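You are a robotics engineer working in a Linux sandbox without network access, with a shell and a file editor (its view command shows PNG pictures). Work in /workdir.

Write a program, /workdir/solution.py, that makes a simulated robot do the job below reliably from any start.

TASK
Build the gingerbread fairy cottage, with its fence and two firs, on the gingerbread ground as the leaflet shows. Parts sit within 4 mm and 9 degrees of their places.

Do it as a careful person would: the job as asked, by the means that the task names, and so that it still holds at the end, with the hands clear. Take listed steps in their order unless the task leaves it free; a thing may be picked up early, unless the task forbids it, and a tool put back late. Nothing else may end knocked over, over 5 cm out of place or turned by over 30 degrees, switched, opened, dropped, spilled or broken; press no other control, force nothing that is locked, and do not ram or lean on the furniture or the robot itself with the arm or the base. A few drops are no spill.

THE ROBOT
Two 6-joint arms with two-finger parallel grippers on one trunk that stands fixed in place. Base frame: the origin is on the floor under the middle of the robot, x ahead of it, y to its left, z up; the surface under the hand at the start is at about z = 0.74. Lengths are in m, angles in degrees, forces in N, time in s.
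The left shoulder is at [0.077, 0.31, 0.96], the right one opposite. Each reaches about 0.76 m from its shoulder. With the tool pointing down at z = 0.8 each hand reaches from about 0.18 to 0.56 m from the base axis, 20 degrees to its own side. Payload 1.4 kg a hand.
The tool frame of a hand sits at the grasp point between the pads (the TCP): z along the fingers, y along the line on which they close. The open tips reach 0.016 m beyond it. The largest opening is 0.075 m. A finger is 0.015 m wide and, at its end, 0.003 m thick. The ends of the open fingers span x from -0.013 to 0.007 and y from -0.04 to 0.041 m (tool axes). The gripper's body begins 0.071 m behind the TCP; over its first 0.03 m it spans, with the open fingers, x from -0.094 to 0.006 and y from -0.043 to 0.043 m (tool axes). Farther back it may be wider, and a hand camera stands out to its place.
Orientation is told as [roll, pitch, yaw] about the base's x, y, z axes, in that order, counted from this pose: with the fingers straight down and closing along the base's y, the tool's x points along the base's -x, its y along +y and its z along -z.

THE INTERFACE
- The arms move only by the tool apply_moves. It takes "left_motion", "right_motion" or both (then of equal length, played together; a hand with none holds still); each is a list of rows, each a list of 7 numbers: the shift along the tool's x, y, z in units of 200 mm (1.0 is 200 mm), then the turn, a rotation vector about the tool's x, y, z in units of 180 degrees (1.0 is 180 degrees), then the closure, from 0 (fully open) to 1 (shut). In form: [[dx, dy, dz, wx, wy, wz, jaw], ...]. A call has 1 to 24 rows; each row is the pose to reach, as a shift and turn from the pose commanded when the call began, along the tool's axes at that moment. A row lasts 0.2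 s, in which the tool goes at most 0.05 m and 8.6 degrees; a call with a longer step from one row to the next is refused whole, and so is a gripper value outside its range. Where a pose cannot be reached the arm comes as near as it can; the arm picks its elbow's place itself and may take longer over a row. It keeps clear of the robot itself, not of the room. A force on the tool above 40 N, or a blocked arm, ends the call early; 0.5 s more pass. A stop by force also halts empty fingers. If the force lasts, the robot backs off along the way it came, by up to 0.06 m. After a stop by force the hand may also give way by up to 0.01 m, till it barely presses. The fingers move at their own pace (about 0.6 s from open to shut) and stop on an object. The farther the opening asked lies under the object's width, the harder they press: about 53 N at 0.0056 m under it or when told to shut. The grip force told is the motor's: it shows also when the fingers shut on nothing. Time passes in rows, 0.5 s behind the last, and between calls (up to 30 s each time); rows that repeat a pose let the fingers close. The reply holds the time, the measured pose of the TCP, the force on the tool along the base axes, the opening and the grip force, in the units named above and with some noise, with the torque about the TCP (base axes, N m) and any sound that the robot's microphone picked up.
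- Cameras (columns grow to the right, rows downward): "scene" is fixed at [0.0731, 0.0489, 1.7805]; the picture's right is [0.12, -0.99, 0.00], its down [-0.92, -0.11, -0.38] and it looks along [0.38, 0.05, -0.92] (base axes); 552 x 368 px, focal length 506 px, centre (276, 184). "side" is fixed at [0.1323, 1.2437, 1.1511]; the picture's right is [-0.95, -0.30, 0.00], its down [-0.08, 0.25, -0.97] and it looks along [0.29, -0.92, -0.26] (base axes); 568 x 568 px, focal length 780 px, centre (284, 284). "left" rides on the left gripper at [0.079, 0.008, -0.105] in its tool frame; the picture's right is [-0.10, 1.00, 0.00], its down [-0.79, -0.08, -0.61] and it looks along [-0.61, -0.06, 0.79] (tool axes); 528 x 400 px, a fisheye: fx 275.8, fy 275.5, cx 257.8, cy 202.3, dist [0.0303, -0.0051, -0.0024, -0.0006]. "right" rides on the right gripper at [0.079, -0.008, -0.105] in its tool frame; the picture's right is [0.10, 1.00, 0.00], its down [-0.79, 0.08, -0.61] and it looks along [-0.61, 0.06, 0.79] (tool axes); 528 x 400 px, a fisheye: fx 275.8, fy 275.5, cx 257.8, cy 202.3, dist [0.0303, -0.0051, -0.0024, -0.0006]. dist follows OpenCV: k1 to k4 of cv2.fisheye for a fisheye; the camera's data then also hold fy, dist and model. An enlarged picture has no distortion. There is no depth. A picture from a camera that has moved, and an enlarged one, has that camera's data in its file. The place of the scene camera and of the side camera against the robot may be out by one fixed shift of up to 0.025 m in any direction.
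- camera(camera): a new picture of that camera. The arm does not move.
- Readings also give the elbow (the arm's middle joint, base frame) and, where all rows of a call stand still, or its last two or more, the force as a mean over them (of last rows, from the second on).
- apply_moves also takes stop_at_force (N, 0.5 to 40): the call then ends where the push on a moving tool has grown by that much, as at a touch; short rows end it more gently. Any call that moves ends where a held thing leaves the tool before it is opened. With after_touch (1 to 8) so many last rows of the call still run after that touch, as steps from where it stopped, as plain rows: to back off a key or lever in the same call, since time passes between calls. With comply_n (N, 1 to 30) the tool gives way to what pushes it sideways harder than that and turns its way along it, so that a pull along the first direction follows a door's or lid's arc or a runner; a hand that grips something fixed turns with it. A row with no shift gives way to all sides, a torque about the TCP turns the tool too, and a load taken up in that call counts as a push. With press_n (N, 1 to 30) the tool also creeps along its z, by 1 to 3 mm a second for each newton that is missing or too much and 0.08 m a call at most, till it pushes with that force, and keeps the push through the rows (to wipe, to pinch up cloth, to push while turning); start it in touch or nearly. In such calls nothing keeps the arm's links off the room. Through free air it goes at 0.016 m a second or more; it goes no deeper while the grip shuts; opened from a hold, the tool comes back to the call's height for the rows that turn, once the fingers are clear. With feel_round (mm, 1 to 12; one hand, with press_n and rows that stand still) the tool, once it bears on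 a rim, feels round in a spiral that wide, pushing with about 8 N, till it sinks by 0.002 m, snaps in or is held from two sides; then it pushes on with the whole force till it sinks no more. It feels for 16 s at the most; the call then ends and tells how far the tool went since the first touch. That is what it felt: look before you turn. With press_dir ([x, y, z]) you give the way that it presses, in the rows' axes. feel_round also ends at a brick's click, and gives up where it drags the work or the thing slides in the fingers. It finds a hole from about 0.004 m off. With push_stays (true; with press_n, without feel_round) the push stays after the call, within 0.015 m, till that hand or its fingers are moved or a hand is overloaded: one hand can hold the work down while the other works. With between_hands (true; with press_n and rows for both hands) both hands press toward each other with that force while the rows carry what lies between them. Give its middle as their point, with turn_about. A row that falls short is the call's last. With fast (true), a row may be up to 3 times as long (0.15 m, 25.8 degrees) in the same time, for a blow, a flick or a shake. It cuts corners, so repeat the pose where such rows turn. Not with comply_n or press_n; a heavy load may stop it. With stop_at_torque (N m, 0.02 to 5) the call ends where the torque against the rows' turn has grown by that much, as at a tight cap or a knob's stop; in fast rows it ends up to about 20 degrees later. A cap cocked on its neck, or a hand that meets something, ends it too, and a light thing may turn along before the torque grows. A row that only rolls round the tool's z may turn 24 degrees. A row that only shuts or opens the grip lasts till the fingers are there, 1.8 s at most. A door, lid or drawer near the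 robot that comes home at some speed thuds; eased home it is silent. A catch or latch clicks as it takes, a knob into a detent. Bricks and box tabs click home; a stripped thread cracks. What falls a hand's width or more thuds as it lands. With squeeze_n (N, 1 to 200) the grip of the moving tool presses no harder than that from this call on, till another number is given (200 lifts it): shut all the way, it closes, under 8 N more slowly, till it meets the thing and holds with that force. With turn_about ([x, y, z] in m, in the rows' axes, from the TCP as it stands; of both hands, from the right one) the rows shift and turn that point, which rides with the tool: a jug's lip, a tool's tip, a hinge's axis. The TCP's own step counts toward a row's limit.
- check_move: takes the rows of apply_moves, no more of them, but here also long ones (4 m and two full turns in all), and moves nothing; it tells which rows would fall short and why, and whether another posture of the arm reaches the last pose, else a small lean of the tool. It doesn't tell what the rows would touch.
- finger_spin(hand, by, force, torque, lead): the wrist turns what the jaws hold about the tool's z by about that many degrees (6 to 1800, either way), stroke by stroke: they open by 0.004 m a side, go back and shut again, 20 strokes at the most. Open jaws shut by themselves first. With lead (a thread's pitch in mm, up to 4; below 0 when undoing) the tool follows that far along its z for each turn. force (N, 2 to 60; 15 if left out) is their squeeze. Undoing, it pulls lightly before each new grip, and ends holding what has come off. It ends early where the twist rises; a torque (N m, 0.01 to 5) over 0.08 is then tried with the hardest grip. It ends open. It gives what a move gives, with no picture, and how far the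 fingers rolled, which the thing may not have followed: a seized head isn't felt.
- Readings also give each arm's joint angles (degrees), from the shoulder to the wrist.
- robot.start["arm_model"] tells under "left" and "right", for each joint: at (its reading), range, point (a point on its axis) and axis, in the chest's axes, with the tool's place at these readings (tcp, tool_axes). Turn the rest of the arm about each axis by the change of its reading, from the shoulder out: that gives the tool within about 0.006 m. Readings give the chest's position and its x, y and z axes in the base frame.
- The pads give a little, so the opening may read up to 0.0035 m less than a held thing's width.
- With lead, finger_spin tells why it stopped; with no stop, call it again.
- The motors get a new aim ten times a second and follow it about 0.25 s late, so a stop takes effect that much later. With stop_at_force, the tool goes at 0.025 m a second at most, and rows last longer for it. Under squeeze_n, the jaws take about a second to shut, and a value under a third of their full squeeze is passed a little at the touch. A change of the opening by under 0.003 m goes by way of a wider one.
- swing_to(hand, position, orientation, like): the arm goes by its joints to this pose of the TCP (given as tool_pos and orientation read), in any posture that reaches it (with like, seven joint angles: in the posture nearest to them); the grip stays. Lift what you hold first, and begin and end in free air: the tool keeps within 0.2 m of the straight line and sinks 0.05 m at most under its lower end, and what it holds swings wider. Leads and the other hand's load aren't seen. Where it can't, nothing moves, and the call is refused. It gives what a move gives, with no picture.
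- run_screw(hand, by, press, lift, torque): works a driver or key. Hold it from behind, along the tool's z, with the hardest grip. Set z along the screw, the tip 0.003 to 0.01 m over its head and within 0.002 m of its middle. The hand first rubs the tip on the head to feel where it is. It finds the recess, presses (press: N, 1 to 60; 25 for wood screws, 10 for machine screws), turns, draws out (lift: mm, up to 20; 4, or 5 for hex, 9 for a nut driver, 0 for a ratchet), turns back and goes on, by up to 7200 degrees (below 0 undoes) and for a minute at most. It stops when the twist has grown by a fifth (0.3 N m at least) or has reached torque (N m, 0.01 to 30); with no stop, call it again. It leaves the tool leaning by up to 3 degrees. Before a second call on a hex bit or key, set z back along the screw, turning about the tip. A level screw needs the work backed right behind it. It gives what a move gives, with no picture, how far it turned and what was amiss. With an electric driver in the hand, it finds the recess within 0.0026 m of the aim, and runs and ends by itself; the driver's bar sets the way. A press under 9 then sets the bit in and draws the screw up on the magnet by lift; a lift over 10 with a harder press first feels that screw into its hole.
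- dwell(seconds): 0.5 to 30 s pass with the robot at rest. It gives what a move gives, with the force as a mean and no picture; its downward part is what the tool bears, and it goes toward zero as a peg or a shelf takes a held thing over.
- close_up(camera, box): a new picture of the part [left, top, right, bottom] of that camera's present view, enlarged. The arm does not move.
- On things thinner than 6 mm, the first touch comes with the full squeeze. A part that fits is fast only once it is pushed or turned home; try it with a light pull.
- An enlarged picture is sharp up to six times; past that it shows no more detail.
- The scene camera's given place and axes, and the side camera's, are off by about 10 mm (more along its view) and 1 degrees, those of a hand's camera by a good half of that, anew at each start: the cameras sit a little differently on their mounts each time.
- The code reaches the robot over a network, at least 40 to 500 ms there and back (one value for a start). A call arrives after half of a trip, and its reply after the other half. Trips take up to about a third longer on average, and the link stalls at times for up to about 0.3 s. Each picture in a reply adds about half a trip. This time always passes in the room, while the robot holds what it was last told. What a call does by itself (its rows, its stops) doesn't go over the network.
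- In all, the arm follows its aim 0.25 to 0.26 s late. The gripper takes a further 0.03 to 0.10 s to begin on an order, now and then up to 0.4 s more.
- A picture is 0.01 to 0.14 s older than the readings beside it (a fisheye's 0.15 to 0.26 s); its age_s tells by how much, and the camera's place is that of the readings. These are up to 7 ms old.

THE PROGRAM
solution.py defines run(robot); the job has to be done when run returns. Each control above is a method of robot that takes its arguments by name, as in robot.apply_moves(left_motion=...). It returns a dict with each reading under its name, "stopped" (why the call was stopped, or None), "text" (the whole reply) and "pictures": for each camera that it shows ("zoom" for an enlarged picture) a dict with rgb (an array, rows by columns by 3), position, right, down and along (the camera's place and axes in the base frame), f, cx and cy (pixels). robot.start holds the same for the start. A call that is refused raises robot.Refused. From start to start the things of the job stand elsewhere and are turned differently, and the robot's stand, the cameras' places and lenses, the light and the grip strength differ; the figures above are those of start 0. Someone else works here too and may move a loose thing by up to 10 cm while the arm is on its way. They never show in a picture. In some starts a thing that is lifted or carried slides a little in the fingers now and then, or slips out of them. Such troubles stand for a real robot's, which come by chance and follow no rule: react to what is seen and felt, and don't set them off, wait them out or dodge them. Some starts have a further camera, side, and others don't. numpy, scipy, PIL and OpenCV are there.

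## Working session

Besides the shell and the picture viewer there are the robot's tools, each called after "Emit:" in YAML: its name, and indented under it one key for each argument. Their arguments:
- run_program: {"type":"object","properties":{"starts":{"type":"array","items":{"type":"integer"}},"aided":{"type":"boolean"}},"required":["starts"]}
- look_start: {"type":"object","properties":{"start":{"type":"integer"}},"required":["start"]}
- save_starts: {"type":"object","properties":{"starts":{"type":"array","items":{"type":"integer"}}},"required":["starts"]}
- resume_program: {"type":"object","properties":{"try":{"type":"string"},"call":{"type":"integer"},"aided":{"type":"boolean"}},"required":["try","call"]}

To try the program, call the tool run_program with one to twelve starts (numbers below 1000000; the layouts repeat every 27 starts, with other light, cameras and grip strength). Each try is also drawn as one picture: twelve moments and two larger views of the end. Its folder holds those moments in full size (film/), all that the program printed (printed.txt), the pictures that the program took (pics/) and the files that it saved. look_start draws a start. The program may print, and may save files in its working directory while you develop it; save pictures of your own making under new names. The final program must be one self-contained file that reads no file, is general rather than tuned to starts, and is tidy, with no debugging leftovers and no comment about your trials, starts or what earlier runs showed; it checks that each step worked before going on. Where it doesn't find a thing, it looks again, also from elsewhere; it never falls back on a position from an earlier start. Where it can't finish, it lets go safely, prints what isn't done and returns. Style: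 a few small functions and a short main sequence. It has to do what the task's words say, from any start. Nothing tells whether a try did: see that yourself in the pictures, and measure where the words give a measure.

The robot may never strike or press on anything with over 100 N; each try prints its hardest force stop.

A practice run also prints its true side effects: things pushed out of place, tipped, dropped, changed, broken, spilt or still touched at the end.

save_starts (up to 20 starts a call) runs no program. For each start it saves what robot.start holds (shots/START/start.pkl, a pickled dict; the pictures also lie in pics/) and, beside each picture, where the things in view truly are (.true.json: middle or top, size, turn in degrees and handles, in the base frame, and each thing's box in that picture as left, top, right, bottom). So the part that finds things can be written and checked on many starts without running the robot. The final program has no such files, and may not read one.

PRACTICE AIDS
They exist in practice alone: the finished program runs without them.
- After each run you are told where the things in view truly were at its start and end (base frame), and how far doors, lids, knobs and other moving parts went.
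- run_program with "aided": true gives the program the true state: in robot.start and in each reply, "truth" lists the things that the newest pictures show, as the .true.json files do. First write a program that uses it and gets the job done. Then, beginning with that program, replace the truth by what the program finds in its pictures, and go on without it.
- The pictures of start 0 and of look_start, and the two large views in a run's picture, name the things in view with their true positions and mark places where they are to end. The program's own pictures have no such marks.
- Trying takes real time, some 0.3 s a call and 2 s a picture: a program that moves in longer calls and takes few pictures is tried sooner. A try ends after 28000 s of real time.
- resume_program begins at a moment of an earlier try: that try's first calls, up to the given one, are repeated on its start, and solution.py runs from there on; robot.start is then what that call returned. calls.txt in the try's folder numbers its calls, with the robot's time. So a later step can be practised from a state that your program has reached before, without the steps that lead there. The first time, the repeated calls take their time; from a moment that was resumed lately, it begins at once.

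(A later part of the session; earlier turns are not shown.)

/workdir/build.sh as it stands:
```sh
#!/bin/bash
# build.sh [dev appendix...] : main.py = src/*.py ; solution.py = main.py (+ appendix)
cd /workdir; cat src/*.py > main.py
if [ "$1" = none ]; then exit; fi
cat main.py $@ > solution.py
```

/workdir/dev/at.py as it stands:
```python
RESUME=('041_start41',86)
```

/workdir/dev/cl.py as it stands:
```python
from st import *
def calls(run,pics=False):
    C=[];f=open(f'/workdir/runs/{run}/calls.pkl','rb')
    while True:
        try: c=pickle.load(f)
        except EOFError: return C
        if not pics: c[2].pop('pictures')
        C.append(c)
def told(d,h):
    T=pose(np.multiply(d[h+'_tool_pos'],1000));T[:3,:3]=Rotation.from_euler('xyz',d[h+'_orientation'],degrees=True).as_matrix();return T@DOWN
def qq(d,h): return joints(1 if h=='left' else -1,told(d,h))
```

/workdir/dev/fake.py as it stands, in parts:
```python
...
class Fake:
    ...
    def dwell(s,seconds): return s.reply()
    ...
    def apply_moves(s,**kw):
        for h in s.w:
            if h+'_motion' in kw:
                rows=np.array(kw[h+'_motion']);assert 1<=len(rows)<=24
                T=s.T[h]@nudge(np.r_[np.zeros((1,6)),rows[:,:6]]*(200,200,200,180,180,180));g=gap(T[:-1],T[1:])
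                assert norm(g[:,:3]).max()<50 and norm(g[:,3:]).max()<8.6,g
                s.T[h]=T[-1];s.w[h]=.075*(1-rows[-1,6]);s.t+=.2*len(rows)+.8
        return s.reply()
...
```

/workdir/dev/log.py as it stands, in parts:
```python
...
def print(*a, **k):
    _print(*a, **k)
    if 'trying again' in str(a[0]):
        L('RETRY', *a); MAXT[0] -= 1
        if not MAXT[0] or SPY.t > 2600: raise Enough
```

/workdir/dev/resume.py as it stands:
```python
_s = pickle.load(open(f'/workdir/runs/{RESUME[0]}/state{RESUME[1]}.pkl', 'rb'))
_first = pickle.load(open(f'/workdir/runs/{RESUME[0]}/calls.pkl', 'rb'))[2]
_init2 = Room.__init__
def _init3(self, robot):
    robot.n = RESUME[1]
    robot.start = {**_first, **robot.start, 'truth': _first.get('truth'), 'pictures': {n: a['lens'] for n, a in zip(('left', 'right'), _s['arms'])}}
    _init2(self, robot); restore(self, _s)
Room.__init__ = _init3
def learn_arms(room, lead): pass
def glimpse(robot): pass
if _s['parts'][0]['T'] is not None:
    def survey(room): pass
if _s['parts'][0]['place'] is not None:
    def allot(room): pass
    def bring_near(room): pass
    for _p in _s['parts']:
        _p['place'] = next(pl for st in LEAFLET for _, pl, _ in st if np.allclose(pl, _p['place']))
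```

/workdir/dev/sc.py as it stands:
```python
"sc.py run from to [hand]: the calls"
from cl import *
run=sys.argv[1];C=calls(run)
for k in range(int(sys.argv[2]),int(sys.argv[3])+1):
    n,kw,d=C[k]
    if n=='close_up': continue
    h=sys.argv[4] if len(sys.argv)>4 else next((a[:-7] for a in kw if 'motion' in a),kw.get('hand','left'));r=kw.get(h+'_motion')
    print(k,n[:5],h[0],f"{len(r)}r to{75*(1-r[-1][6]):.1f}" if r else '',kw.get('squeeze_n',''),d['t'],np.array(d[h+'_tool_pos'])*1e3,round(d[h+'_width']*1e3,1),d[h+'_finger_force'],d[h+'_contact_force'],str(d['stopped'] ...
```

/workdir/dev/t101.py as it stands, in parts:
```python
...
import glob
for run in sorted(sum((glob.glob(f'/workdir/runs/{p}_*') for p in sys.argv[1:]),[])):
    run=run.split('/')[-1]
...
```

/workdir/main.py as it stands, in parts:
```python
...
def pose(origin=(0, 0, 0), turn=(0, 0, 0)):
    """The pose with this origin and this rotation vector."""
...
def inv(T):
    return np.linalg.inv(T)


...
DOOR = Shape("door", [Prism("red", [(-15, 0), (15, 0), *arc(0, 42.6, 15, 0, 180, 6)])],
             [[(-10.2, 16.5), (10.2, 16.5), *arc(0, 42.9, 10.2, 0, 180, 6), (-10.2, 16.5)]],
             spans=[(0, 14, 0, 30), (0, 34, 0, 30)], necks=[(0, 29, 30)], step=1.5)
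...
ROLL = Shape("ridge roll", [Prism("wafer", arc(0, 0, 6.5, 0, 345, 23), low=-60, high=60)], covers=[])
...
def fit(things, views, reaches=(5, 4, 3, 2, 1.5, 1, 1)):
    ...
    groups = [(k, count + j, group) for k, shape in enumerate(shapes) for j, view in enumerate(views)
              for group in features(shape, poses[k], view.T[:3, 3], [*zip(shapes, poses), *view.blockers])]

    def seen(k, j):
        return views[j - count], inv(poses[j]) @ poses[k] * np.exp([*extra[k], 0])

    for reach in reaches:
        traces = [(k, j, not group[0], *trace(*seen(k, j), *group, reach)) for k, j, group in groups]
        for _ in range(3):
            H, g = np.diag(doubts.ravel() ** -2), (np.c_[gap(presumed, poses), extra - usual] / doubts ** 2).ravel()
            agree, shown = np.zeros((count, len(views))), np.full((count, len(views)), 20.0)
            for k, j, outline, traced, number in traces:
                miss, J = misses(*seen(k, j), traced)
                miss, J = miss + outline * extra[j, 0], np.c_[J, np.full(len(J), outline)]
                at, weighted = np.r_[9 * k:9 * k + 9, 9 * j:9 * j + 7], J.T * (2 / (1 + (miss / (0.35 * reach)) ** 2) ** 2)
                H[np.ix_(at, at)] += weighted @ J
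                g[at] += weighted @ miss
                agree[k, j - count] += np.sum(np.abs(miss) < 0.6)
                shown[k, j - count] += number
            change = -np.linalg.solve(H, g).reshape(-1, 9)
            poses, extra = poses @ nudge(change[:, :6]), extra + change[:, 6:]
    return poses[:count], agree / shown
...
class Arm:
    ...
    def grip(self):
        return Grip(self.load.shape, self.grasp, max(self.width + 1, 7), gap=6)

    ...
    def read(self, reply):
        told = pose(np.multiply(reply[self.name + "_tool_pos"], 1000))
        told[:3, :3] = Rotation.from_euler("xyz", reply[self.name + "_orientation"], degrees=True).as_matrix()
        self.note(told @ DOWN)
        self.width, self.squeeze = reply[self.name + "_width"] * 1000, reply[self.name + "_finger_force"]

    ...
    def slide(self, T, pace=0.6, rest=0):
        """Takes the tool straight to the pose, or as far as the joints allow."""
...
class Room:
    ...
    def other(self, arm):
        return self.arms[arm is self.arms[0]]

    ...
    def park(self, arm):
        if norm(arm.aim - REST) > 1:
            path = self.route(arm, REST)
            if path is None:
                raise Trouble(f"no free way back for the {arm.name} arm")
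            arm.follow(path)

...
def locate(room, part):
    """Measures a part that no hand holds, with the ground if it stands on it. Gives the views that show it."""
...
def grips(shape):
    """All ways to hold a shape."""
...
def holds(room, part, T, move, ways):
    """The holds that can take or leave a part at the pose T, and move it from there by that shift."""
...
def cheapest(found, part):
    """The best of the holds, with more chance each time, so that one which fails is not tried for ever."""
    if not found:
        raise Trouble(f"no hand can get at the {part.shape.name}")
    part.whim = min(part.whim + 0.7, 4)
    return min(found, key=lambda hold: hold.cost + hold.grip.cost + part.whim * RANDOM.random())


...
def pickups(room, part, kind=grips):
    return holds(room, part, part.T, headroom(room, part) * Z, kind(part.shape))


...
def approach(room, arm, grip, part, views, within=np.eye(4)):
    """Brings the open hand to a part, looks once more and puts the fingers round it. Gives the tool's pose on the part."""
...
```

```bash
cd /workdir; cat > dev/exp42.py <<'E'
def assemble(room):
    part = next(p for p in room.parts if p.shape is ROLL)
    hold = cheapest(pickups(room, part), part); arm = hold.arm; h = arm.name
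    room.park(room.other(arm)); approach(room, arm, hold.grip, part, locate(room, part))
    def show(r): return f"{r[h + '_width'] * 1e3:.1f}/{r[h + '_finger_force']:.1f}" + ('S' if r['stopped'] else '')
    def go(op, rows, **k): return show(SPY.apply_moves(**{h + '_motion': [[0, 0, 0, 0, 0, 0, 1 - op / 75]] * rows}, **k))
    def dw(t): return show(SPY.dwell(seconds=t))
    out = []
    for order in ORDERS:
        out += [f'| {order}:', go(order, 10, squeeze_n=2), dw(1)]
        if SPY.last[h + '_width'] * 1e3 < STOP: break
        go(20, 1)
    go(20, 1); _print(*out)
    raise Enough
ORDERS = [9.5, 9.5, 9.5, 9, 9, 9, 8.7, 8.7, 8.7, 8.4, 8.4, 8.4, 8, 8, 8, 7.5, 7.5, 7.5, 7, 7, 7]; STOP = 8.6
E
./build.sh dev/rec.py dev/log.py dev/at.py dev/resume.py dev/exp42.py; grep -n -i "roll\|RETRY" runs/041_start47/log.txt | sed -n 1,40p | cut -c1-190 | tail -22
```

```text
270: 439    920 cpu  98 measure True [436, 439] ridge roll [0.81 0.81] moved [ 0.5 -0.9 -0.3 -0.9 -0.2  0. ]
274: 453    947 cpu  98 carry_in TROUBLE the fingers missed the ridge roll
275: 453    947 cpu  98 RETRY the fingers missed the ridge roll; trying again
277: 457    955 cpu  99 measure True [457] ridge roll [0.51] moved [-12.7  -9.5  14.5  -1.8   0.8   0. ]
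278: 457    955 cpu 100 plan ridge roll  right w13 tips [ 0. -4. -0.] z [ 0. -1. -0.] cost 2.7;
279: 459    962 cpu 101 measure True [457, 459] ridge roll [0.41 0.57] moved [  6.5   9.8 -12.9  -0.   -0.2  -0. ]
282: 468    983 cpu 101 measure False [467, 468] ridge roll [0.37 0.27] moved [ 0.  0.  0. -0. -0. -0.] ground [0.55 0.66] moved [-0. -0.  0. -0. -0. -0.]
283: 470    987 cpu 102 measure True [470, 467, 468] ridge roll [0.35 0.31 0.16] moved [  0.7  -1.8 -19.9   2.3   1.2  10.8] ground [0.64 0.52 0.67] moved [-2.7 -2.3 -2.4 -0.1  0.   0.6]
286: 474    993 cpu 102 measure False [473, 474] ridge roll [0.11 0.02] moved [ 0.  0. -0. -0.  0. -0.] ground [0.58 0.7 ] moved [-0.  0.  0. -0. -0. -0.]
287: 476    999 cpu 103 measure False [476, 473, 474] ridge roll [0.02 0.26 0.11] moved [ 0.  0. -0. -0.  0. -0.] ground [0.58 0.57 0.7 ] moved [-0.  0.  0. -0. -0. -0.]
288: 478   1002 cpu 104 measure False [478, 476, 473, 474] ridge roll [0.13 0.07 0.3  0.21] moved [ 0.  0. -0. -0.  0. -0.] ground [0.47 0.59 0.57 0.7 ] moved [-0.  0.  0. -0. -0. -0.]
289: 478   1002 cpu 104 seated ridge roll True [-0.4  2.6  0.3 -0.   0.   0. ]
291: 484   1009 cpu 104 measure False [483, 484] ridge roll [0.35 0.29] moved [ 0.  0. -0. -0.  0. -0.] ground [0.39 0.75] moved [-0.  0.  0. -0. -0. -0.]
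292: 486   1013 cpu 104 measure True [486, 483, 484] ridge roll [0.08 0.39 0.34] moved [ 2.  -6.2  1.3  0.2 -0.6 -0.1] ground [0.43 0.31 0.76] moved [-0.6 -2.6 -0.5 -0.2 -0.  -0.2]
293: 486   1013 cpu 104 seated ridge roll True [ 2.2 -3.  -0.5  0.3 -0.3  0. ]
295: 486   1013 cpu 104 STATE built ridge roll
388: 630   1300 cpu 119 measure False [630, 628] ridge roll [0.07 0.03] moved [ 0. -0.  0.  0.  0.  0.] ground [0.62 0.6 ] moved [-0.  0. -0.  0. -0. -0.]
389: 632   1304 cpu 120 measure True [632, 630, 628] ridge roll [0.04 0.22 0.03] moved [ 3.5 -3.6  0.1 -0.2 -0.2 -0.1] ground [0.68 0.62 0.59] moved [ 2.2  0.9 -2.1  0.   0.1 -0.2]
390: 632   1304 cpu 120 seated ridge roll True [ 3.2 -4.7  0.6  0.  -0.3  0. ]
391: 632   1304 cpu 120 seated ridge roll True [ 3.2 -4.7  0.6  0.  -0.3  0. ]
392: 632   1304 cpu 120 seated ridge roll True [ 3.2 -4.7  0.6  0.  -0.3  0. ]
393: 632   1304 cpu 120 STATE checked ridge roll
```

Emit:
resume_program:
  try: "041_start41"
  call: 86
  aided: true

```text
start 41: the program ran to its end; ended at 183 s after 10 calls; force stops 0; side effects: none; picture: runs/047_start41/film.png
truly, at the start (base frame, m): gingerbread ground middle [0.469, 0.029, 0.751], turned -91.0 degrees; doorway gable middle [0.578, 0.335, 0.811], turned -88.0 degrees; window gable middle [0.628, 0.337, 0.811], turned -88.0 degrees; cottage door middle [0.378, -0.226, 0.775], turned -90.0 degrees; cottage fence middle [0.379, -0.323, 0.771], turned -90.0 degrees; cottage wall middle [0.474, 0.331, 0.776], turned -88.0 degrees; forked fir half middle [0.428, -0.236, 0.788], turned -90.0 degrees; pointed fir half middle [0.478, -0.235, 0.792], turned -90.0 degrees; cottage wall middle [0.524, 0.333, 0.776], turned -88.0 degrees; forked fir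 half middle [0.429, -0.34, 0.788], turned -90.0 degrees; pointed fir half middle [0.479, -0.339, 0.792], turned -90.0 degrees; cottage roof middle [0.289, 0.434, 0.76], turned -162.0 degrees; cottage roof middle [0.284, 0.231, 0.76], turned -2.0 degrees; wafer ridge roll middle [0.239, -0.258, 0.746], turned 2.0 degrees; marble roof board middle [0.286, 0.306, 0.744], turned -92.0 degrees; moss brownie middle [0.338, -0.53, 0.758], turned -90.0 degrees
truly, at the end (base frame, m): gingerbread ground middle [0.469, 0.029, 0.751], turned -91.0 degrees; doorway gable middle [0.578, 0.335, 0.811], turned -88.0 degrees; window gable middle [0.628, 0.337, 0.811], turned -88.0 degrees; cottage door middle [0.378, -0.226, 0.775], turned -90.0 degrees; cottage fence middle [0.379, -0.323, 0.771], turned -90.0 degrees; cottage wall middle [0.474, 0.331, 0.776], turned -88.0 degrees; forked fir half middle [0.428, -0.236, 0.788], turned -90.0 degrees; pointed fir half middle [0.478, -0.235, 0.792], turned -90.0 degrees; cottage wall middle [0.524, 0.333, 0.776], turned -88.0 degrees; forked fir half middle [0.429, -0.34, 0.788], turned -90.0 degrees; pointed fir half middle [0.479, -0.339, 0.792], turned -90.0 degrees; cottage roof middle [0.289, 0.434, 0.76], turned -162.0 degrees; cottage roof middle [0.284, 0.231, 0.76], turned -2.0 degrees; wafer ridge roll middle [0.214, -0.185, 0.747], turned 2.0 degrees; moss brownie middle [0.338, -0.53, 0.758], turned -90.0 degrees; marble brownie board middle [0.398, -0.53, 0.744], turned -90.0 degrees
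Stopped because the ridge roll is no longer where it was. Not built in: doorway gable, window gable, wall, wall, fence, door, roof, roof, ridge roll, forked fir half, forked fir half, pointed fir half, pointed fir half
end t=183 calls=96 cpu=1 built=0
```

```bash
cd /workdir; python - <<'E'
s=open('dev/exp42.py').read()
a=s.index("    hold = cheapest");b=s.index("    def show")
s=s[:a]+'''    for _ in range(3):
        try:
            views = locate(room, part); hold = cheapest(pickups(room, part), part); arm = hold.arm; h = arm.name
            room.park(room.other(arm)); approach(room, arm, hold.grip, part, views); break
        except Trouble: pass
'''+s[b:]
open('dev/exp42.py','w').write(s)
E
./build.sh dev/rec.py dev/log.py dev/at.py dev/resume.py dev/exp42.py; cd dev; python sc.py 041_start47 442 482 right | cut -c1-120
```

```text
442 apply r 12r to25.0  926.0 [ 229.5 -225.   760.9] 24.2 0.2 [1.4, 0.2, 3.3]  
443 apply r 10r to9.5 2 928.6 [ 229.8 -225.2  759.4] 9.0 0.2 [0.6, -0.2, 0.2] stopped in row 6 (right hand): the held th
444 dwell r   931.4 [ 229.8 -225.3  759.4] 9.0 0.0 [1.4, 1.0, -1.0]  
445 swing r   932.5 [ 229.4 -225.2  759.4] 9.0 0.0 [-1.5, -0.4, -0.5]  
446 apply r 10r to9.5 2 935.3 [ 229.4 -225.3  759.4] 9.0 0.1 [-0.1, 0.3, 0.2]  
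447 apply r 1r to18.5  936.5 [ 226.  -226.2  760.6] 18.6 0.0 [0.2, -0.2, 1.0]  
448 apply r 10r to8.9 2 939.8 [ 229.7 -225.7  759.9] 9.7 0.0 [0.1, 1.0, -0.3]  
449 apply r 1r to18.5  941.0 [ 227.6 -226.3  760.4] 18.3 0.0 [0.1, -0.9, 1.7]  
450 apply r 1r to18.5  942.0 [ 227.1 -226.1  760.6] 18.7 0.0 [-0.7, -0.5, 0.8]  
451 apply r 4r to18.5  943.6 [ 227.2 -226.1  760.6] 18.7 0.1 [0.5, -0.3, -0.2]  
452 apply r 1r to50.0  944.8 [ 217.5 -230.6  765.3] 50.1 0.0 [-0.9, -0.7, 4.2]  
453 apply r 6r to50.0  946.8 [ 233.4 -223.4  794.4] 50.5 0.0 [0.2, -0.2, -0.5]  
454 apply r 17r to50.0  951.1 [ 301.  -316.2  889. ] 50.5 0.1 [-0.6, 1.9, 0.5]  
456 apply r 9r to50.0  954.6 [ 254.7 -294.1  843.2] 50.5 0.0 [0.7, -1.0, -1.0]  
458 apply r 21r to25.0  961.9 [ 233.8 -209.6  784.1] 24.7 0.1 [0.0, -0.2, 0.1]  
460 apply r 2r to25.0  963.8 [ 232.6 -223.   791.2] 24.7 0.0 [0.4, 0.4, -2.0]  
461 apply r 4r to25.0  965.4 [ 233.  -223.7  772. ] 24.7 0.1 [-1.0, -1.1, 1.7]  
462 apply r 12r to25.0  968.6 [ 230.1 -224.3  757.4] 24.7 0.1 [-0.3, -1.1, 0.6]  
463 apply r 10r to9.5 2 972.2 [ 230.4 -224.2  757.4] 10.4 3.2 [-0.6, 0.1, 1.8]  
464 apply r 5r to9.5  974.1 [ 227.8 -223.9  791.2] 10.4 3.7 [0.5, 0.7, -1.2]  
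465 apply r 23r to9.5  979.7 [281.6   5.1 924.4] 10.4 3.5 [1.1, 2.5, 1.2]  
466 apply r   983.3 [281.1   5.2 924.4] 10.4 3.4 [0.3, 0.6, 0.7]  
469 apply r   987.2 [281.1   5.1 924.3] 10.4 3.6 [0.3, 0.8, 0.6]  
471 apply r 4r to9.5  989.8 [278.9 -17.4 914.5] 10.4 4.1 [-2.1, -1.6, -0.4]  
472 apply r 12r to9.5  993.0 [280.  -17.8 902.3] 10.4 4.1 [1.2, 0.6, 1.1]  
475 apply r   998.8 [281.  -18.3 902.1] 10.4 3.8 [0.6, 0.2, 2.0]  
477 apply r   1002.1 [281.4 -18.3 901.9] 10.4 3.4 [0.8, 0.8, 1.5]  
479 apply r 1r to9.5  1004.2 [280.9 -18.2 902.4] 10.4 3.9 [-0.8, -0.9, -1.0]  
480 apply r 4r to15.9  1006.0 [280.4 -19.  903.1] 16.4 0.1 [0.3, -2.3, -0.3]  
481 apply r 1r to50.0  1007.3 [279.7 -18.6 903. ] 50.5 0.0 [0.1, 0.0, -0.2]  
482 apply r 6r to50.0  1009.3 [287.3 -16.6 937.9] 50.5 0.1 [-1.5, -1.2, -0.4]  
```

Emit:
resume_program:
  try: "041_start41"
  call: 86
  aided: true

```text
start 41: the program ran to its end; ended at 321 s after 86 calls; force stops 0; side effects: none; picture: runs/048_start41/film.png
truly, at the start (base frame, m): gingerbread ground middle [0.469, 0.029, 0.751], turned -91.0 degrees; doorway gable middle [0.578, 0.335, 0.811], turned -88.0 degrees; window gable middle [0.628, 0.337, 0.811], turned -88.0 degrees; cottage door middle [0.378, -0.226, 0.775], turned -90.0 degrees; cottage fence middle [0.379, -0.323, 0.771], turned -90.0 degrees; cottage wall middle [0.474, 0.331, 0.776], turned -88.0 degrees; forked fir half middle [0.428, -0.236, 0.788], turned -90.0 degrees; pointed fir half middle [0.478, -0.235, 0.792], turned -90.0 degrees; cottage wall middle [0.524, 0.333, 0.776], turned -88.0 degrees; forked fir half middle [0.429, -0.34, 0.788], turned -90.0 degrees; pointed fir half middle [0.479, -0.339, 0.792], turned -90.0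 degrees; cottage roof middle [0.289, 0.434, 0.76], turned -162.0 degrees; cottage roof middle [0.284, 0.231, 0.76], turned -2.0 degrees; wafer ridge roll middle [0.239, -0.258, 0.746], turned 2.0 degrees; marble roof board middle [0.286, 0.306, 0.744], turned -92.0 degrees; moss brownie middle [0.338, -0.53, 0.758], turned -90.0 degrees
truly, at the end (base frame, m): gingerbread ground middle [0.469, 0.029, 0.751], turned -91.0 degrees; doorway gable middle [0.578, 0.335, 0.811], turned -88.0 degrees; window gable middle [0.628, 0.337, 0.811], turned -88.0 degrees; cottage door middle [0.378, -0.226, 0.775], turned -90.0 degrees; cottage fence middle [0.379, -0.323, 0.771], turned -90.0 degrees; cottage wall middle [0.474, 0.331, 0.776], turned -88.0 degrees; forked fir half middle [0.428, -0.236, 0.788], turned -90.0 degrees; pointed fir half middle [0.478, -0.235, 0.792], turned -90.0 degrees; cottage wall middle [0.524, 0.333, 0.776], turned -88.0 degrees; forked fir half middle [0.429, -0.34, 0.788], turned -90.0 degrees; pointed fir half middle [0.479, -0.339, 0.792], turned -90.0 degrees; cottage roof middle [0.289, 0.434, 0.76], turned -162.0 degrees; cottage roof middle [0.284, 0.231, 0.76], turned -2.0 degrees; wafer ridge roll middle [0.202, -0.184, 0.746], turned 3.0 degrees; marble wafer board middle [0.298, -0.28, 0.748], turned -90.0 degrees; fir drying rack middle [0.428, -0.288, 0.749], turned -90.0 degrees
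| 9.5: 10.9/3.3 10.9/3.0 | 9.5: 11.1/2.6 11.1/2.1 | 9.5: 11.4/1.9 11.4/2.3 | 9: 11.5/1.7 11.5/1.3 | 9: 11.4/1.4 11.4/2.0 | 9: 11.4/1.9 11.4/1.5 | 8.7: 11.3/1.2 11.3/1.7 | 8.7: 11.5/1.7 11.5/2.5 | 8.7: 11.3/1.7 11.3/1.3 | 8.4: 11.7/2.2 11.6/2.0 | 8.4: 11.0/1.8 11.0/1.4 | 8.4: 11.3/2.1 11.3/2.2 | 8: 11.5/2.0 11.5/2.1 | 8: 11.1/1.9 11.1/1.9 | 8: 11.1/2.1 11.1/2.0 | 7.5: 11.2/1.8 11.2/1.4 | 7.5: 11.5/2.0 11.5/2.0 | 7.5: 11.3/1.8 11.3/2.3 | 7: 11.4/1.4 11.4/2.8 | 7: 11.1/2.3 11.1/2.0 | 7: 11.1/2.3 11.1/2.7
end t=321 calls=172 cpu=2 built=0
```

```bash
cd /workdir/dev; cat > t102.py <<'E'
"face closings: result against how the tool moved"
from cl import *
import glob
from scipy.spatial.transform import Rotation as R
rows=[]
for run in sorted(sum((glob.glob(f'/workdir/runs/{p}_*') for p in sys.argv[1:]),[])):
    run=run.split('/')[-1]
    try: C=calls(run)
    except Exception: continue
    for k,(n,kw,d) in enumerate(C):
        if 'squeeze_n' in kw:
            h=next(a[:-7] for a in kw if 'motion' in a);to=75*(1-kw[h+'_motion'][-1][6]);b=C[k-1][2]
            if abs(to-4)<.05 and b.get(h+'_width',0)>.017:
                Rb=R.from_euler('xyz',b[h+'_orientation'],degrees=True);Rd=R.from_euler('xyz',d[h+'_orientation'],degrees=True)
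                s=Rb.inv().apply(np.subtract(d[h+'_tool_pos'],b[h+'_tool_pos']))*1e3;t=(Rb.inv()*Rd).as_rotvec(degrees=True)
                e=C[k+1][2] if d['stopped'] else d
                rows.append((e[h+'_width']*1e3,f"{run[-2:]}{h[0]} {e[h+'_width']*1e3:.1f}{'S' if d['stopped'] else ' '} y{s[1]:+.1f} z{s[2]:+.1f} r{t[2]:+.1f} F{Rb.inv().apply(d[h+'_contact_force'])[1]:+.1f} w{b[h+'_width']*1e3:.1f}"))
rows.sort()
for k in range(0,len(rows),4): print(' | '.join(r[1] for r in rows[k:k+4]))
E
timeout 550 python t102.py 041 039 038 037 036
```

```text
41r 3.8  y+0.4 z-0.3 r-0.3 F+1.0 w19.7 | 18r 3.9S y-1.8 z-1.5 r-0.4 F+2.3 w18.7 | 41r 4.2  y+0.0 z-2.7 r-0.1 F-1.3 w19.1 | 41r 4.2  y+0.4 z-1.1 r+0.0 F+0.2 w18.5
41r 4.3  y-0.8 z-1.6 r+0.1 F+0.5 w18.8 | 42l 4.3S y-0.9 z-0.6 r+0.5 F+3.5 w19.8 | 46r 4.4S y-1.0 z-1.9 r+0.4 F+4.3 w18.9 | 41r 4.5S y+2.3 z-2.2 r-0.5 F+1.1 w18.4
42l 4.5S y-1.1 z+0.0 r-0.1 F-3.8 w18.7 | 60l 4.7S y-0.9 z-1.5 r+0.2 F+1.7 w20.0 | 17r 4.8  y-1.8 z-3.5 r+0.2 F+1.2 w18.9 | 46l 4.8S y+0.8 z-1.1 r+0.5 F+2.5 w18.7
18r 4.9  y+0.5 z-1.5 r-0.3 F+1.8 w18.3 | 38r 4.9  y-0.7 z-1.3 r+0.0 F+1.1 w18.7 | 45r 4.9  y+2.2 z-1.8 r-0.2 F+1.1 w18.8 | 46l 5.0  y+0.3 z-2.7 r+0.3 F-0.0 w19.3
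18l 5.2  y-1.0 z-0.3 r-0.2 F-1.4 w18.4 | 42l 5.2  y+0.9 z-2.6 r-0.1 F-0.9 w19.5 | 56l 5.2  y+0.0 z-1.1 r+0.1 F+0.3 w18.8 | 60l 5.2  y-0.7 z-1.2 r-0.0 F+1.3 w18.7
16r 5.3  y-0.0 z-0.8 r-0.3 F+1.4 w19.9 | 19l 5.3  y+1.0 z-0.9 r-0.1 F-0.4 w18.8 | 38l 5.3  y-0.3 z-1.1 r-0.2 F+0.5 w18.7 | 45l 5.3  y-1.2 z-3.5 r+0.5 F-0.6 w19.1
46l 5.3  y+0.1 z-2.6 r-0.4 F-2.1 w18.9 | 83r 5.3  y+0.4 z-1.8 r+0.6 F+0.8 w18.8 | 15r 5.4  y+2.4 z-0.4 r-0.4 F+0.2 w18.8 | 19l 5.4  y-0.2 z-0.5 r+0.2 F+1.0 w18.9
83l 5.4  y+0.4 z-0.6 r-0.1 F-0.1 w18.7 | 83l 5.4  y-0.2 z-0.1 r-0.2 F-0.5 w19.0 | 19r 5.5  y+0.2 z-1.8 r-0.2 F+0.3 w19.0 | 20l 5.5  y-0.9 z-1.2 r+0.1 F+0.1 w18.8
56l 5.5  y+0.1 z-1.9 r-0.2 F-1.0 w19.0 | 60r 5.5  y-0.7 z-1.3 r+0.1 F-1.1 w18.3 | 16l 5.6  y+0.8 z-1.4 r-0.2 F-0.4 w19.2 | 38r 5.6  y+0.2 z-1.5 r+0.2 F+0.4 w18.8
60l 5.6  y-0.2 z-0.4 r+0.7 F-0.6 w19.3 | 19l 5.7  y+1.6 z-2.8 r-0.1 F+0.3 w19.5 | 41r 5.7  y+0.4 z-1.3 r+0.1 F+0.6 w19.3 | 45r 5.7  y+1.2 z-1.8 r-0.2 F+0.0 w19.1
46l 5.7  y-1.3 z+0.1 r-0.3 F-1.6 w19.0 | 41l 5.8  y+2.3 z-3.0 r-0.2 F+1.0 w19.3 | 42l 5.8  y+0.3 z-0.9 r-0.2 F-0.6 w19.0 | 20l 6.0  y-0.8 z-1.6 r+0.2 F+1.1 w19.3
47l 6.1  y-0.3 z-0.6 r-0.0 F+1.5 w19.4 | 16l 6.2  y-0.1 z-0.5 r-0.0 F-0.3 w19.5 | 20r 6.2  y+0.4 z-0.1 r+0.2 F-0.5 w19.5 | 38l 6.2  y-0.5 z-1.5 r+0.2 F-1.0 w19.3
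15l 6.4  y+0.0 z-1.7 r+0.3 F-0.6 w19.4 | 16r 6.4  y-0.5 z-2.6 r+0.4 F-1.3 w18.5 | 17l 6.4  y+0.3 z-1.6 r+0.1 F-0.7 w19.5 | 17l 6.4  y-0.8 z-0.9 r+0.5 F-2.0 w19.6
41l 6.4  y+0.1 z-2.1 r-0.3 F-1.7 w19.7 | 42r 6.4  y+1.3 z-1.8 r-0.3 F+0.4 w19.3 | 56l 6.4  y-0.3 z-1.4 r+0.0 F-2.1 w18.6 | 56r 6.4  y-0.4 z-1.3 r+0.3 F+0.5 w19.5
83l 6.4  y+0.2 z-1.5 r+0.2 F-1.7 w19.6 | 18l 6.5  y+1.2 z-0.8 r+0.1 F+1.3 w19.8 | 20r 6.5  y+0.3 z-1.2 r+0.1 F-1.5 w19.2 | 45l 6.5  y+0.5 z-2.2 r+0.0 F+2.4 w18.3
47r 6.5  y+0.8 z-0.7 r+0.1 F-1.2 w19.2 | 17l 6.6  y+0.4 z-2.4 r-0.1 F+1.2 w19.7 | 47l 6.6  y-1.5 z-1.7 r+0.1 F+1.1 w19.4 | 18r 6.7  y+0.8 z-1.8 r-0.2 F-0.5 w19.4
47r 6.8  y-0.9 z-1.2 r+0.2 F+0.5 w19.2
```

```bash
cd /workdir; cat > dev/exp43.py <<'E'
def assemble(room):
    h = 'left'
    def show(r): return f"{r[h + '_width'] * 1e3:.1f}/{r[h + '_finger_force']:.0f}" + ('S' if r['stopped'] else '')
    def go(op, rows, dz=0, **k): return show(SPY.apply_moves(**{h + '_motion': [[0, 0, dz, 0, 0, 0, 1 - op / 75]] * rows}, **k))
    def dw(t): return show(SPY.dwell(seconds=t))
    for f in (1, 2, 4, 6, 7, 7, 7.9, 12) * EMPTY:
        a = go(70, 2, squeeze_n=200); t = SPY.t
        _print(f, a, go(4, 1, .005, squeeze_n=f), *[f"{dw(.5)}@{SPY.t - t:.1f}" for _ in range(4 if f < 3 else 1)]); go(70, 1, -.005)
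    plates = [p for p in room.parts if p.racked and 'gable' not in p.shape.name]
    plates.sort(key=lambda p: p.shape is not DOOR)
    for part in plates:
        try:
            ways = [g for g in grips(part.shape) if g.width == 7]
            hold = cheapest(holds(room, part, part.T, 0 * Z, ways), part); arm = hold.arm; h = arm.name
            room.park(room.other(arm)); approach(room, arm, hold.grip, part, [])
        except Trouble as e:
            _print(part.shape.name, e); continue
        out = []
        for _ in range(4):
            for k in range(8):
                go(19.4 + k % 2 * .1, 1); w = SPY.last[h + '_width'] * 1e3; out.append(f'{w:.1f}')
                if 19.25 < w < 19.65: break
            out += ['->', go(4, 10, squeeze_n=7), '|']
        go(19, 3)
        _print(part.shape.name[:8], h[0], *out)
        arm.opening = 19; arm.slide(arm.T @ pose(hold.grip.out * (hold.grip.back + 3)), pace=.4)
    raise Enough
EMPTY = 1
E
./build.sh dev/rec.py dev/log.py dev/at.py dev/resume.py dev/exp43.py
```

```text
(no output)
```

Emit:
resume_program:
  try: "041_start41"
  call: 86

```text
start 41: the program ran to its end; ended at 545 s after 274 calls; force stops 0; side effects: none; picture: runs/049_start41/film.png
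truly, at the start (base frame, m): gingerbread ground middle [0.469, 0.029, 0.751], turned -91.0 degrees; doorway gable middle [0.578, 0.335, 0.811], turned -88.0 degrees; window gable middle [0.628, 0.337, 0.811], turned -88.0 degrees; cottage door middle [0.378, -0.226, 0.775], turned -90.0 degrees; cottage fence middle [0.379, -0.323, 0.771], turned -90.0 degrees; cottage wall middle [0.474, 0.331, 0.776], turned -88.0 degrees; forked fir half middle [0.428, -0.236, 0.788], turned -90.0 degrees; pointed fir half middle [0.478, -0.235, 0.792], turned -90.0 degrees; cottage wall middle [0.524, 0.333, 0.776], turned -88.0 degrees; forked fir half middle [0.429, -0.34, 0.788], turned -90.0 degrees; pointed fir half middle [0.479, -0.339, 0.792], turned -90.0 degrees; cottage roof middle [0.289, 0.434, 0.76], turned -162.0 degrees; cottage roof middle [0.284, 0.231, 0.76], turned -2.0 degrees; wafer ridge roll middle [0.239, -0.258, 0.746], turned 2.0 degrees; marble roof board middle [0.286, 0.306, 0.744], turned -92.0 degrees; moss brownie middle [0.338, -0.53, 0.758], turned -90.0 degrees
truly, at the end (base frame, m): gingerbread ground middle [0.469, 0.029, 0.751], turned -91.0 degrees; doorway gable middle [0.579, 0.335, 0.811], turned -88.0 degrees; window gable middle [0.628, 0.337, 0.811], turned -88.0 degrees; cottage door middle [0.373, -0.225, 0.775], turned -89.0 degrees; cottage fence middle [0.366, -0.322, 0.77], turned -90.0 degrees; cottage wall middle [0.473, 0.331, 0.776], turned -88.0 degrees; forked fir half middle [0.422, -0.236, 0.788], turned -91.0 degrees; pointed fir half middle [0.472, -0.235, 0.792], turned -91.0 degrees; cottage wall middle [0.522, 0.333, 0.776], turned -88.0 degrees; forked fir half middle [0.422, -0.339, 0.788], turned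 -90.0 degrees; pointed fir half middle [0.473, -0.339, 0.792], turned -90.0 degrees; cottage roof middle [0.289, 0.434, 0.76], turned -162.0 degrees; cottage roof middle [0.284, 0.231, 0.76], turned -2.0 degrees; wafer ridge roll middle [0.239, -0.258, 0.746], turned 2.0 degrees; fir drying rack middle [0.423, -0.287, 0.749], turned -90.0 degrees; marble wafer board middle [0.298, -0.28, 0.748], turned -90.0 degrees
1 70.2/0 60.2/0 42.5/0@1.9 26.9/0@3.1 8.1/0@4.2 4.0/0@5.3
2 70.0/0 44.8/0 26.8/0@2.9 11.9/0@4.1 4.1/0@5.2 4.1/0@6.3
4 69.3/0 53.4/0 35.0/0@2.5
6 70.3/0 55.9/0 37.9/0@2.5
7 69.7/0 56.8/0 38.9/0@2.1
7 70.1/0 51.8/0 34.1/0@2.7
7.9 70.0/0 53.9/0 36.2/0@2.4
12 69.8/0 22.1/0 3.7/0@4.5
door r 18.8 18.8 18.8 18.8 18.8 18.8 18.8 18.8 -> 5.1/8 | 18.9 18.9 18.9 18.9 18.9 18.9 18.9 18.9 -> 5.1/4 | 19.2 19.2 19.2 19.2 19.2 19.2 19.2 19.2 -> 4.3/3S | 19.5 -> 5.5/0 |
wall l 19.9 19.9 19.9 19.9 19.9 19.9 19.9 19.9 -> 4.1/1S | 19.4 -> 4.5/3 | 19.1 19.1 19.1 19.1 19.1 19.1 19.1 19.1 -> 3.9/4 | 19.3 -> 4.4/4 |
wall l 18.9 18.9 18.9 18.9 18.9 18.9 18.9 18.9 -> 5.0/8 | 20.1 20.1 20.1 20.1 20.1 20.1 20.1 20.1 -> 5.1/6 | 19.3 -> 4.2/2S | 19.3 -> 4.2/3 |
fence r 18.5 18.5 18.5 18.5 18.5 18.5 18.5 18.5 -> 7.1/2S | 18.8 18.8 18.8 18.8 18.8 18.8 18.8 18.8 -> 3.9/4 | 19.3 -> 3.9/4 | 18.9 18.9 18.9 18.9 18.9 18.9 18.9 18.9 -> 3.6/5 |
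forked f r 19.1 19.1 19.1 19.1 19.1 19.1 19.1 19.1 -> 5.6/8 | 19.6 -> 5.7/7 | 19.6 -> 5.4/7 | 19.8 19.8 19.8 19.8 19.8 19.8 19.8 19.8 -> 5.6/8 |
forked f r 18.7 18.7 18.7 18.7 18.7 18.7 18.7 18.7 -> 5.3/8 | 19.5 -> 5.4/7 | 19.2 19.2 19.2 19.2 19.2 19.2 19.2 19.2 -> 5.4/8 | 19.5 -> 5.5/8 |
pointed fir half the pointed fir half has moved
pointed  r 19.5 -> 6.1/8 | 19.1 19.1 19.1 19.1 19.1 19.1 19.1 19.1 -> 6.3/9 | 19.1 19.1 19.1 19.1 19.1 19.1 19.1 19.1 -> 5.8/8 | 19.8 19.8 19.8 19.8 19.8 19.8 19.8 19.8 -> 5.0/6 |
end t=545 calls=360 cpu=9 built=0
```

```bash
cd /workdir
for r in 38 41 42 45 46 47 60 83; do echo "== $r: $(grep 'stroke passed' runs/041_start$r/log.txt | awk '{for(i=1;i<=NF;i++) if($i=="passed"){printf "%s%s ", $(i+1), substr($(i+4),1,1)}}' | cut -c1-330)"; done; grep -B6 "in the way" runs/041_start42/log.txt runs/041_start83/log.txt | grep -v RETRY | cut -c13-200 | head -30
```

```text
== 38: -9.3t -9.8t -0.1t 0.9t 2.2t -0.1t 2.8l 3.4l 2.0t -0.6t 3.4l 2.5l 0.5t 1.2t 4.6l 0.9l 2.2t 2.5l 1.3t 1.7l 2.4l 2.1t 2.9l 1.1l 1.3l 2.4t 0.5t 0.4t -1.0l -1.2l -1.1l 1.7t -0.8l -4.6t -4.0t -3.6t -3.4t 1.7l 1.5t 2.1l 2.0l 0.8t 0.7l 2.1t 4.0l 0.7t 2.0l 
== 41: 0.3t 0.7t 2.5l 2.7l 3.3l 0.6t -0.2t 4.2l 3.5l 3.7l 1.4t 1.8l 1.9l 1.0t 3.5l 3.8l 1.6t 1.3l 1.5t 1.5l 0.8l 0.1l 2.6l 0.9l 2.3l 2.2l 2.2l 2.0l 1.1l 0.6l 1.1l 0.3l 0.6l 1.2l 1.1l 1.5l 1.6l 1.4l 1.9l 2.3l 2.4l 0.7l 1.3l 1.2l 0.7l 2.9t 0.3t 0.2l 1.2l 1.0t 1.3t -0.3l -0.3l 1.5l 2.0l 0.8l 1.9l 0.2l 0.9l 1.4l 1.5t 1.2l 0.2l -0.3l 1.1l 0
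== 42: 1.3t 1.4t -22.8t 1.0t 0.8t 3.0l 4.2l 2.8l 0.6t -2.3t 3.9l 3.4l 3.8l 4.2l 3.2t 3.5l 3.7l 2.7t 1.9t 1.8l 2.3l 2.0t 1.3l 2.2l 1.6l 2.5t 2.3l 1.4t 1.2l 1.6t 2.3t 0.1l 2.1t -0.5l 2.0t 1.6t -1.2l -0.3l 0.0l -0.2t 1.4t -1.4l -1.6l -1.6l -2.5l -1.4l -2.2l -1.7l -1.7l -0.2l -0.6l -2.0l -0.7l -2.3l -1.9l -1.9l -2.1l -2.6l -2.5l -1.4l -0.6
== 45: 0.8t -10.0t -1.0t -0.7t -0.0t 2.1t 3.9l 4.2l 2.9l 0.7t 2.1t 4.6l 4.5l 4.3l 0.7t 2.0l 0.3t 1.8l 2.1l 1.3t 2.0l 2.2l 0.4t 3.2l 2.3l -0.4l 1.7l 0.8l 1.7l 1.7l 1.7l 1.3t -0.8l 1.7t -0.7l 0.4t -2.6l -2.7l -2.7l -2.8l -3.3l -3.3l -2.2l -3.5l -3.4l -3.4l -3.1l -2.9l -3.2l -3.3l -3.4l -3.1l -2.7l -3.0l -2.5l -2.7l -3.1l -2.8l -3.2l -1.9
== 46: -11.6t -0.6t -1.2t 2.5t -0.2t 3.6l 3.4l 1.3t 1.9t 3.6l 4.8l 4.0l 1.9t 0.4t 1.6t 4.9l 3.7l 1.7t 1.9l 2.0t 2.7t 5.3l 3.2l 3.2l 3.1t 2.1l 2.2l 1.5t 1.5t 1.7l 1.2l 4.0t 2.5t 0.9t -7.7t 1.6t 1.8t 2.6t 0.0l 1.9t -0.1l 0.8t -0.5l 1.5t 3.1l 2.2l 1.5t 1.6l 1.7t 2.6l 0.8l 2.8l 2.2t 0.9l 3.7t 1.7l 2.9t 2.8t 2.5t -12.8t -12.6t -12.6t -12.6t
== 47: 0.8t 1.1t -2.1t 2.4l 0.2t -1.3t 3.1l 2.9l 0.4t 1.6l 1.8l 2.0l 2.7l 2.2l 2.8l 2.6l 1.1t 0.8t 2.6l 2.0t 1.3l 1.6l 1.9t 1.5l 1.2t 0.3l 0.8t -0.4l -1.3t 2.1t 0.6l 2.3t 1.2l 1.1t 2.4l 1.2l 1.7l 2.3t 2.1l 1.0t 0.0l 
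== 60: -7.6t 0.2t 2.1t 2.6t -1.5t 2.3l 3.0l 2.0t 1.1t 2.6l 3.0l 2.2l 3.5l 0.8t 1.8l 0.9t 3.3l 2.4l 1.0t 0.9l -0.6l -0.7l 1.4l 2.2l 1.0l 0.5l 0.7l 1.5l 1.4t 2.0t 0.4t 1.3l 2.3l 
== 83: 0.0t 0.8t -2.5t 2.4l 3.7l 2.9l 3.2l 2.9l 2.1l 2.4t 2.7t -13.1t -0.2t 1.8t 1.5t 3.0t 4.3l 4.1l 4.3l 3.8l 1.1t 1.9t 1.6l 2.0t 2.0l -7.1t 1.1t 0.2t 1.1t 1.8l 0.8l 2.8l 1.1t 1.6t 0.8t 1.9l 2.0l 
rt42/log.txt-  98    199 cpu  70 STATE drawn
rt42/log.txt- 100    226 cpu  71 measure True [100] doorway gable [0.82] moved [-0.6  0.9  0.5  0.1 -0.2  0.1]
rt42/log.txt- 100    226 cpu  71 plan doorway gable  left w31 tips [-62.5  60.1   3.4] z [ 0.   -0.95  0.31] cost 0.7;
rt42/log.txt- 102    231 cpu  71 measure True [100, 102] doorway gable [0.82 0.66] moved [ 0.3  0.3  0.2 -0.3 -0.3  0. ]
rt42/log.txt- 105    236 cpu  71   stroke passed 1.4 sq 37.2/0 tool [ 0.6  0.5  1.3  0.1 -0.   0. ] F [-0.3, -0.6, 1.1]
rt42/log.txt- 106    239 cpu  71   stroke passed -22.8 sq 37.0/0 tool [-15.   -0.4 -19.1  -0.5  -2.9   0.1] F [0.2, -1.1, 10.2]
rt42/log.txt: 107    241 cpu  71 approach TROUBLE something is in the way of the fingers at the doorway gable
rt42/log.txt: 107    241 cpu  71 carry_in TROUBLE something is in the way of the fingers at the doorway gable

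rt83/log.txt- 158    328 cpu  65 measure True [158] window gable [0.89] moved [-1.   0.4 -0.5  0.2  0.  -0. ]
rt83/log.txt- 158    328 cpu  65 plan window gable  left w31 tips [62.5 62.5 -4.9] z [ 0.   -0.81 -0.59] cost 1.7;
rt83/log.txt- 161    335 cpu  65 measure True [158, 161] window gable [0.9  0.88] moved [ 1.3  0.5 -0.1  0.2 -0.2  0. ]
rt83/log.txt- 164    341 cpu  65   stroke passed 2.4 sq 36.1/0 tool [ 3.1  0.8  0.7  0.2  0.1 -0.2] F [-2.3, -0.5, 0.1]
rt83/log.txt- 165    344 cpu  65   stroke passed 2.7 sq 36.1/0 tool [ 0.4 -0.2  3.  -0.1 -0.2  0.1] F [-5.6, 0.9, -0.9]
rt83/log.txt- 166    347 cpu  65   stroke passed -13.1 sq 36.1/0 tool [-16.2  -3.6  -4.4   0.2  -2.8   0.4] F [-0.2, -1.4, 2.7]
rt83/log.txt: 167    349 cpu  65 approach TROUBLE something is in the way of the fingers at the window gable
rt83/log.txt: 167    349 cpu  65 carry_in TROUBLE something is in the way of the fingers at the window gable
```

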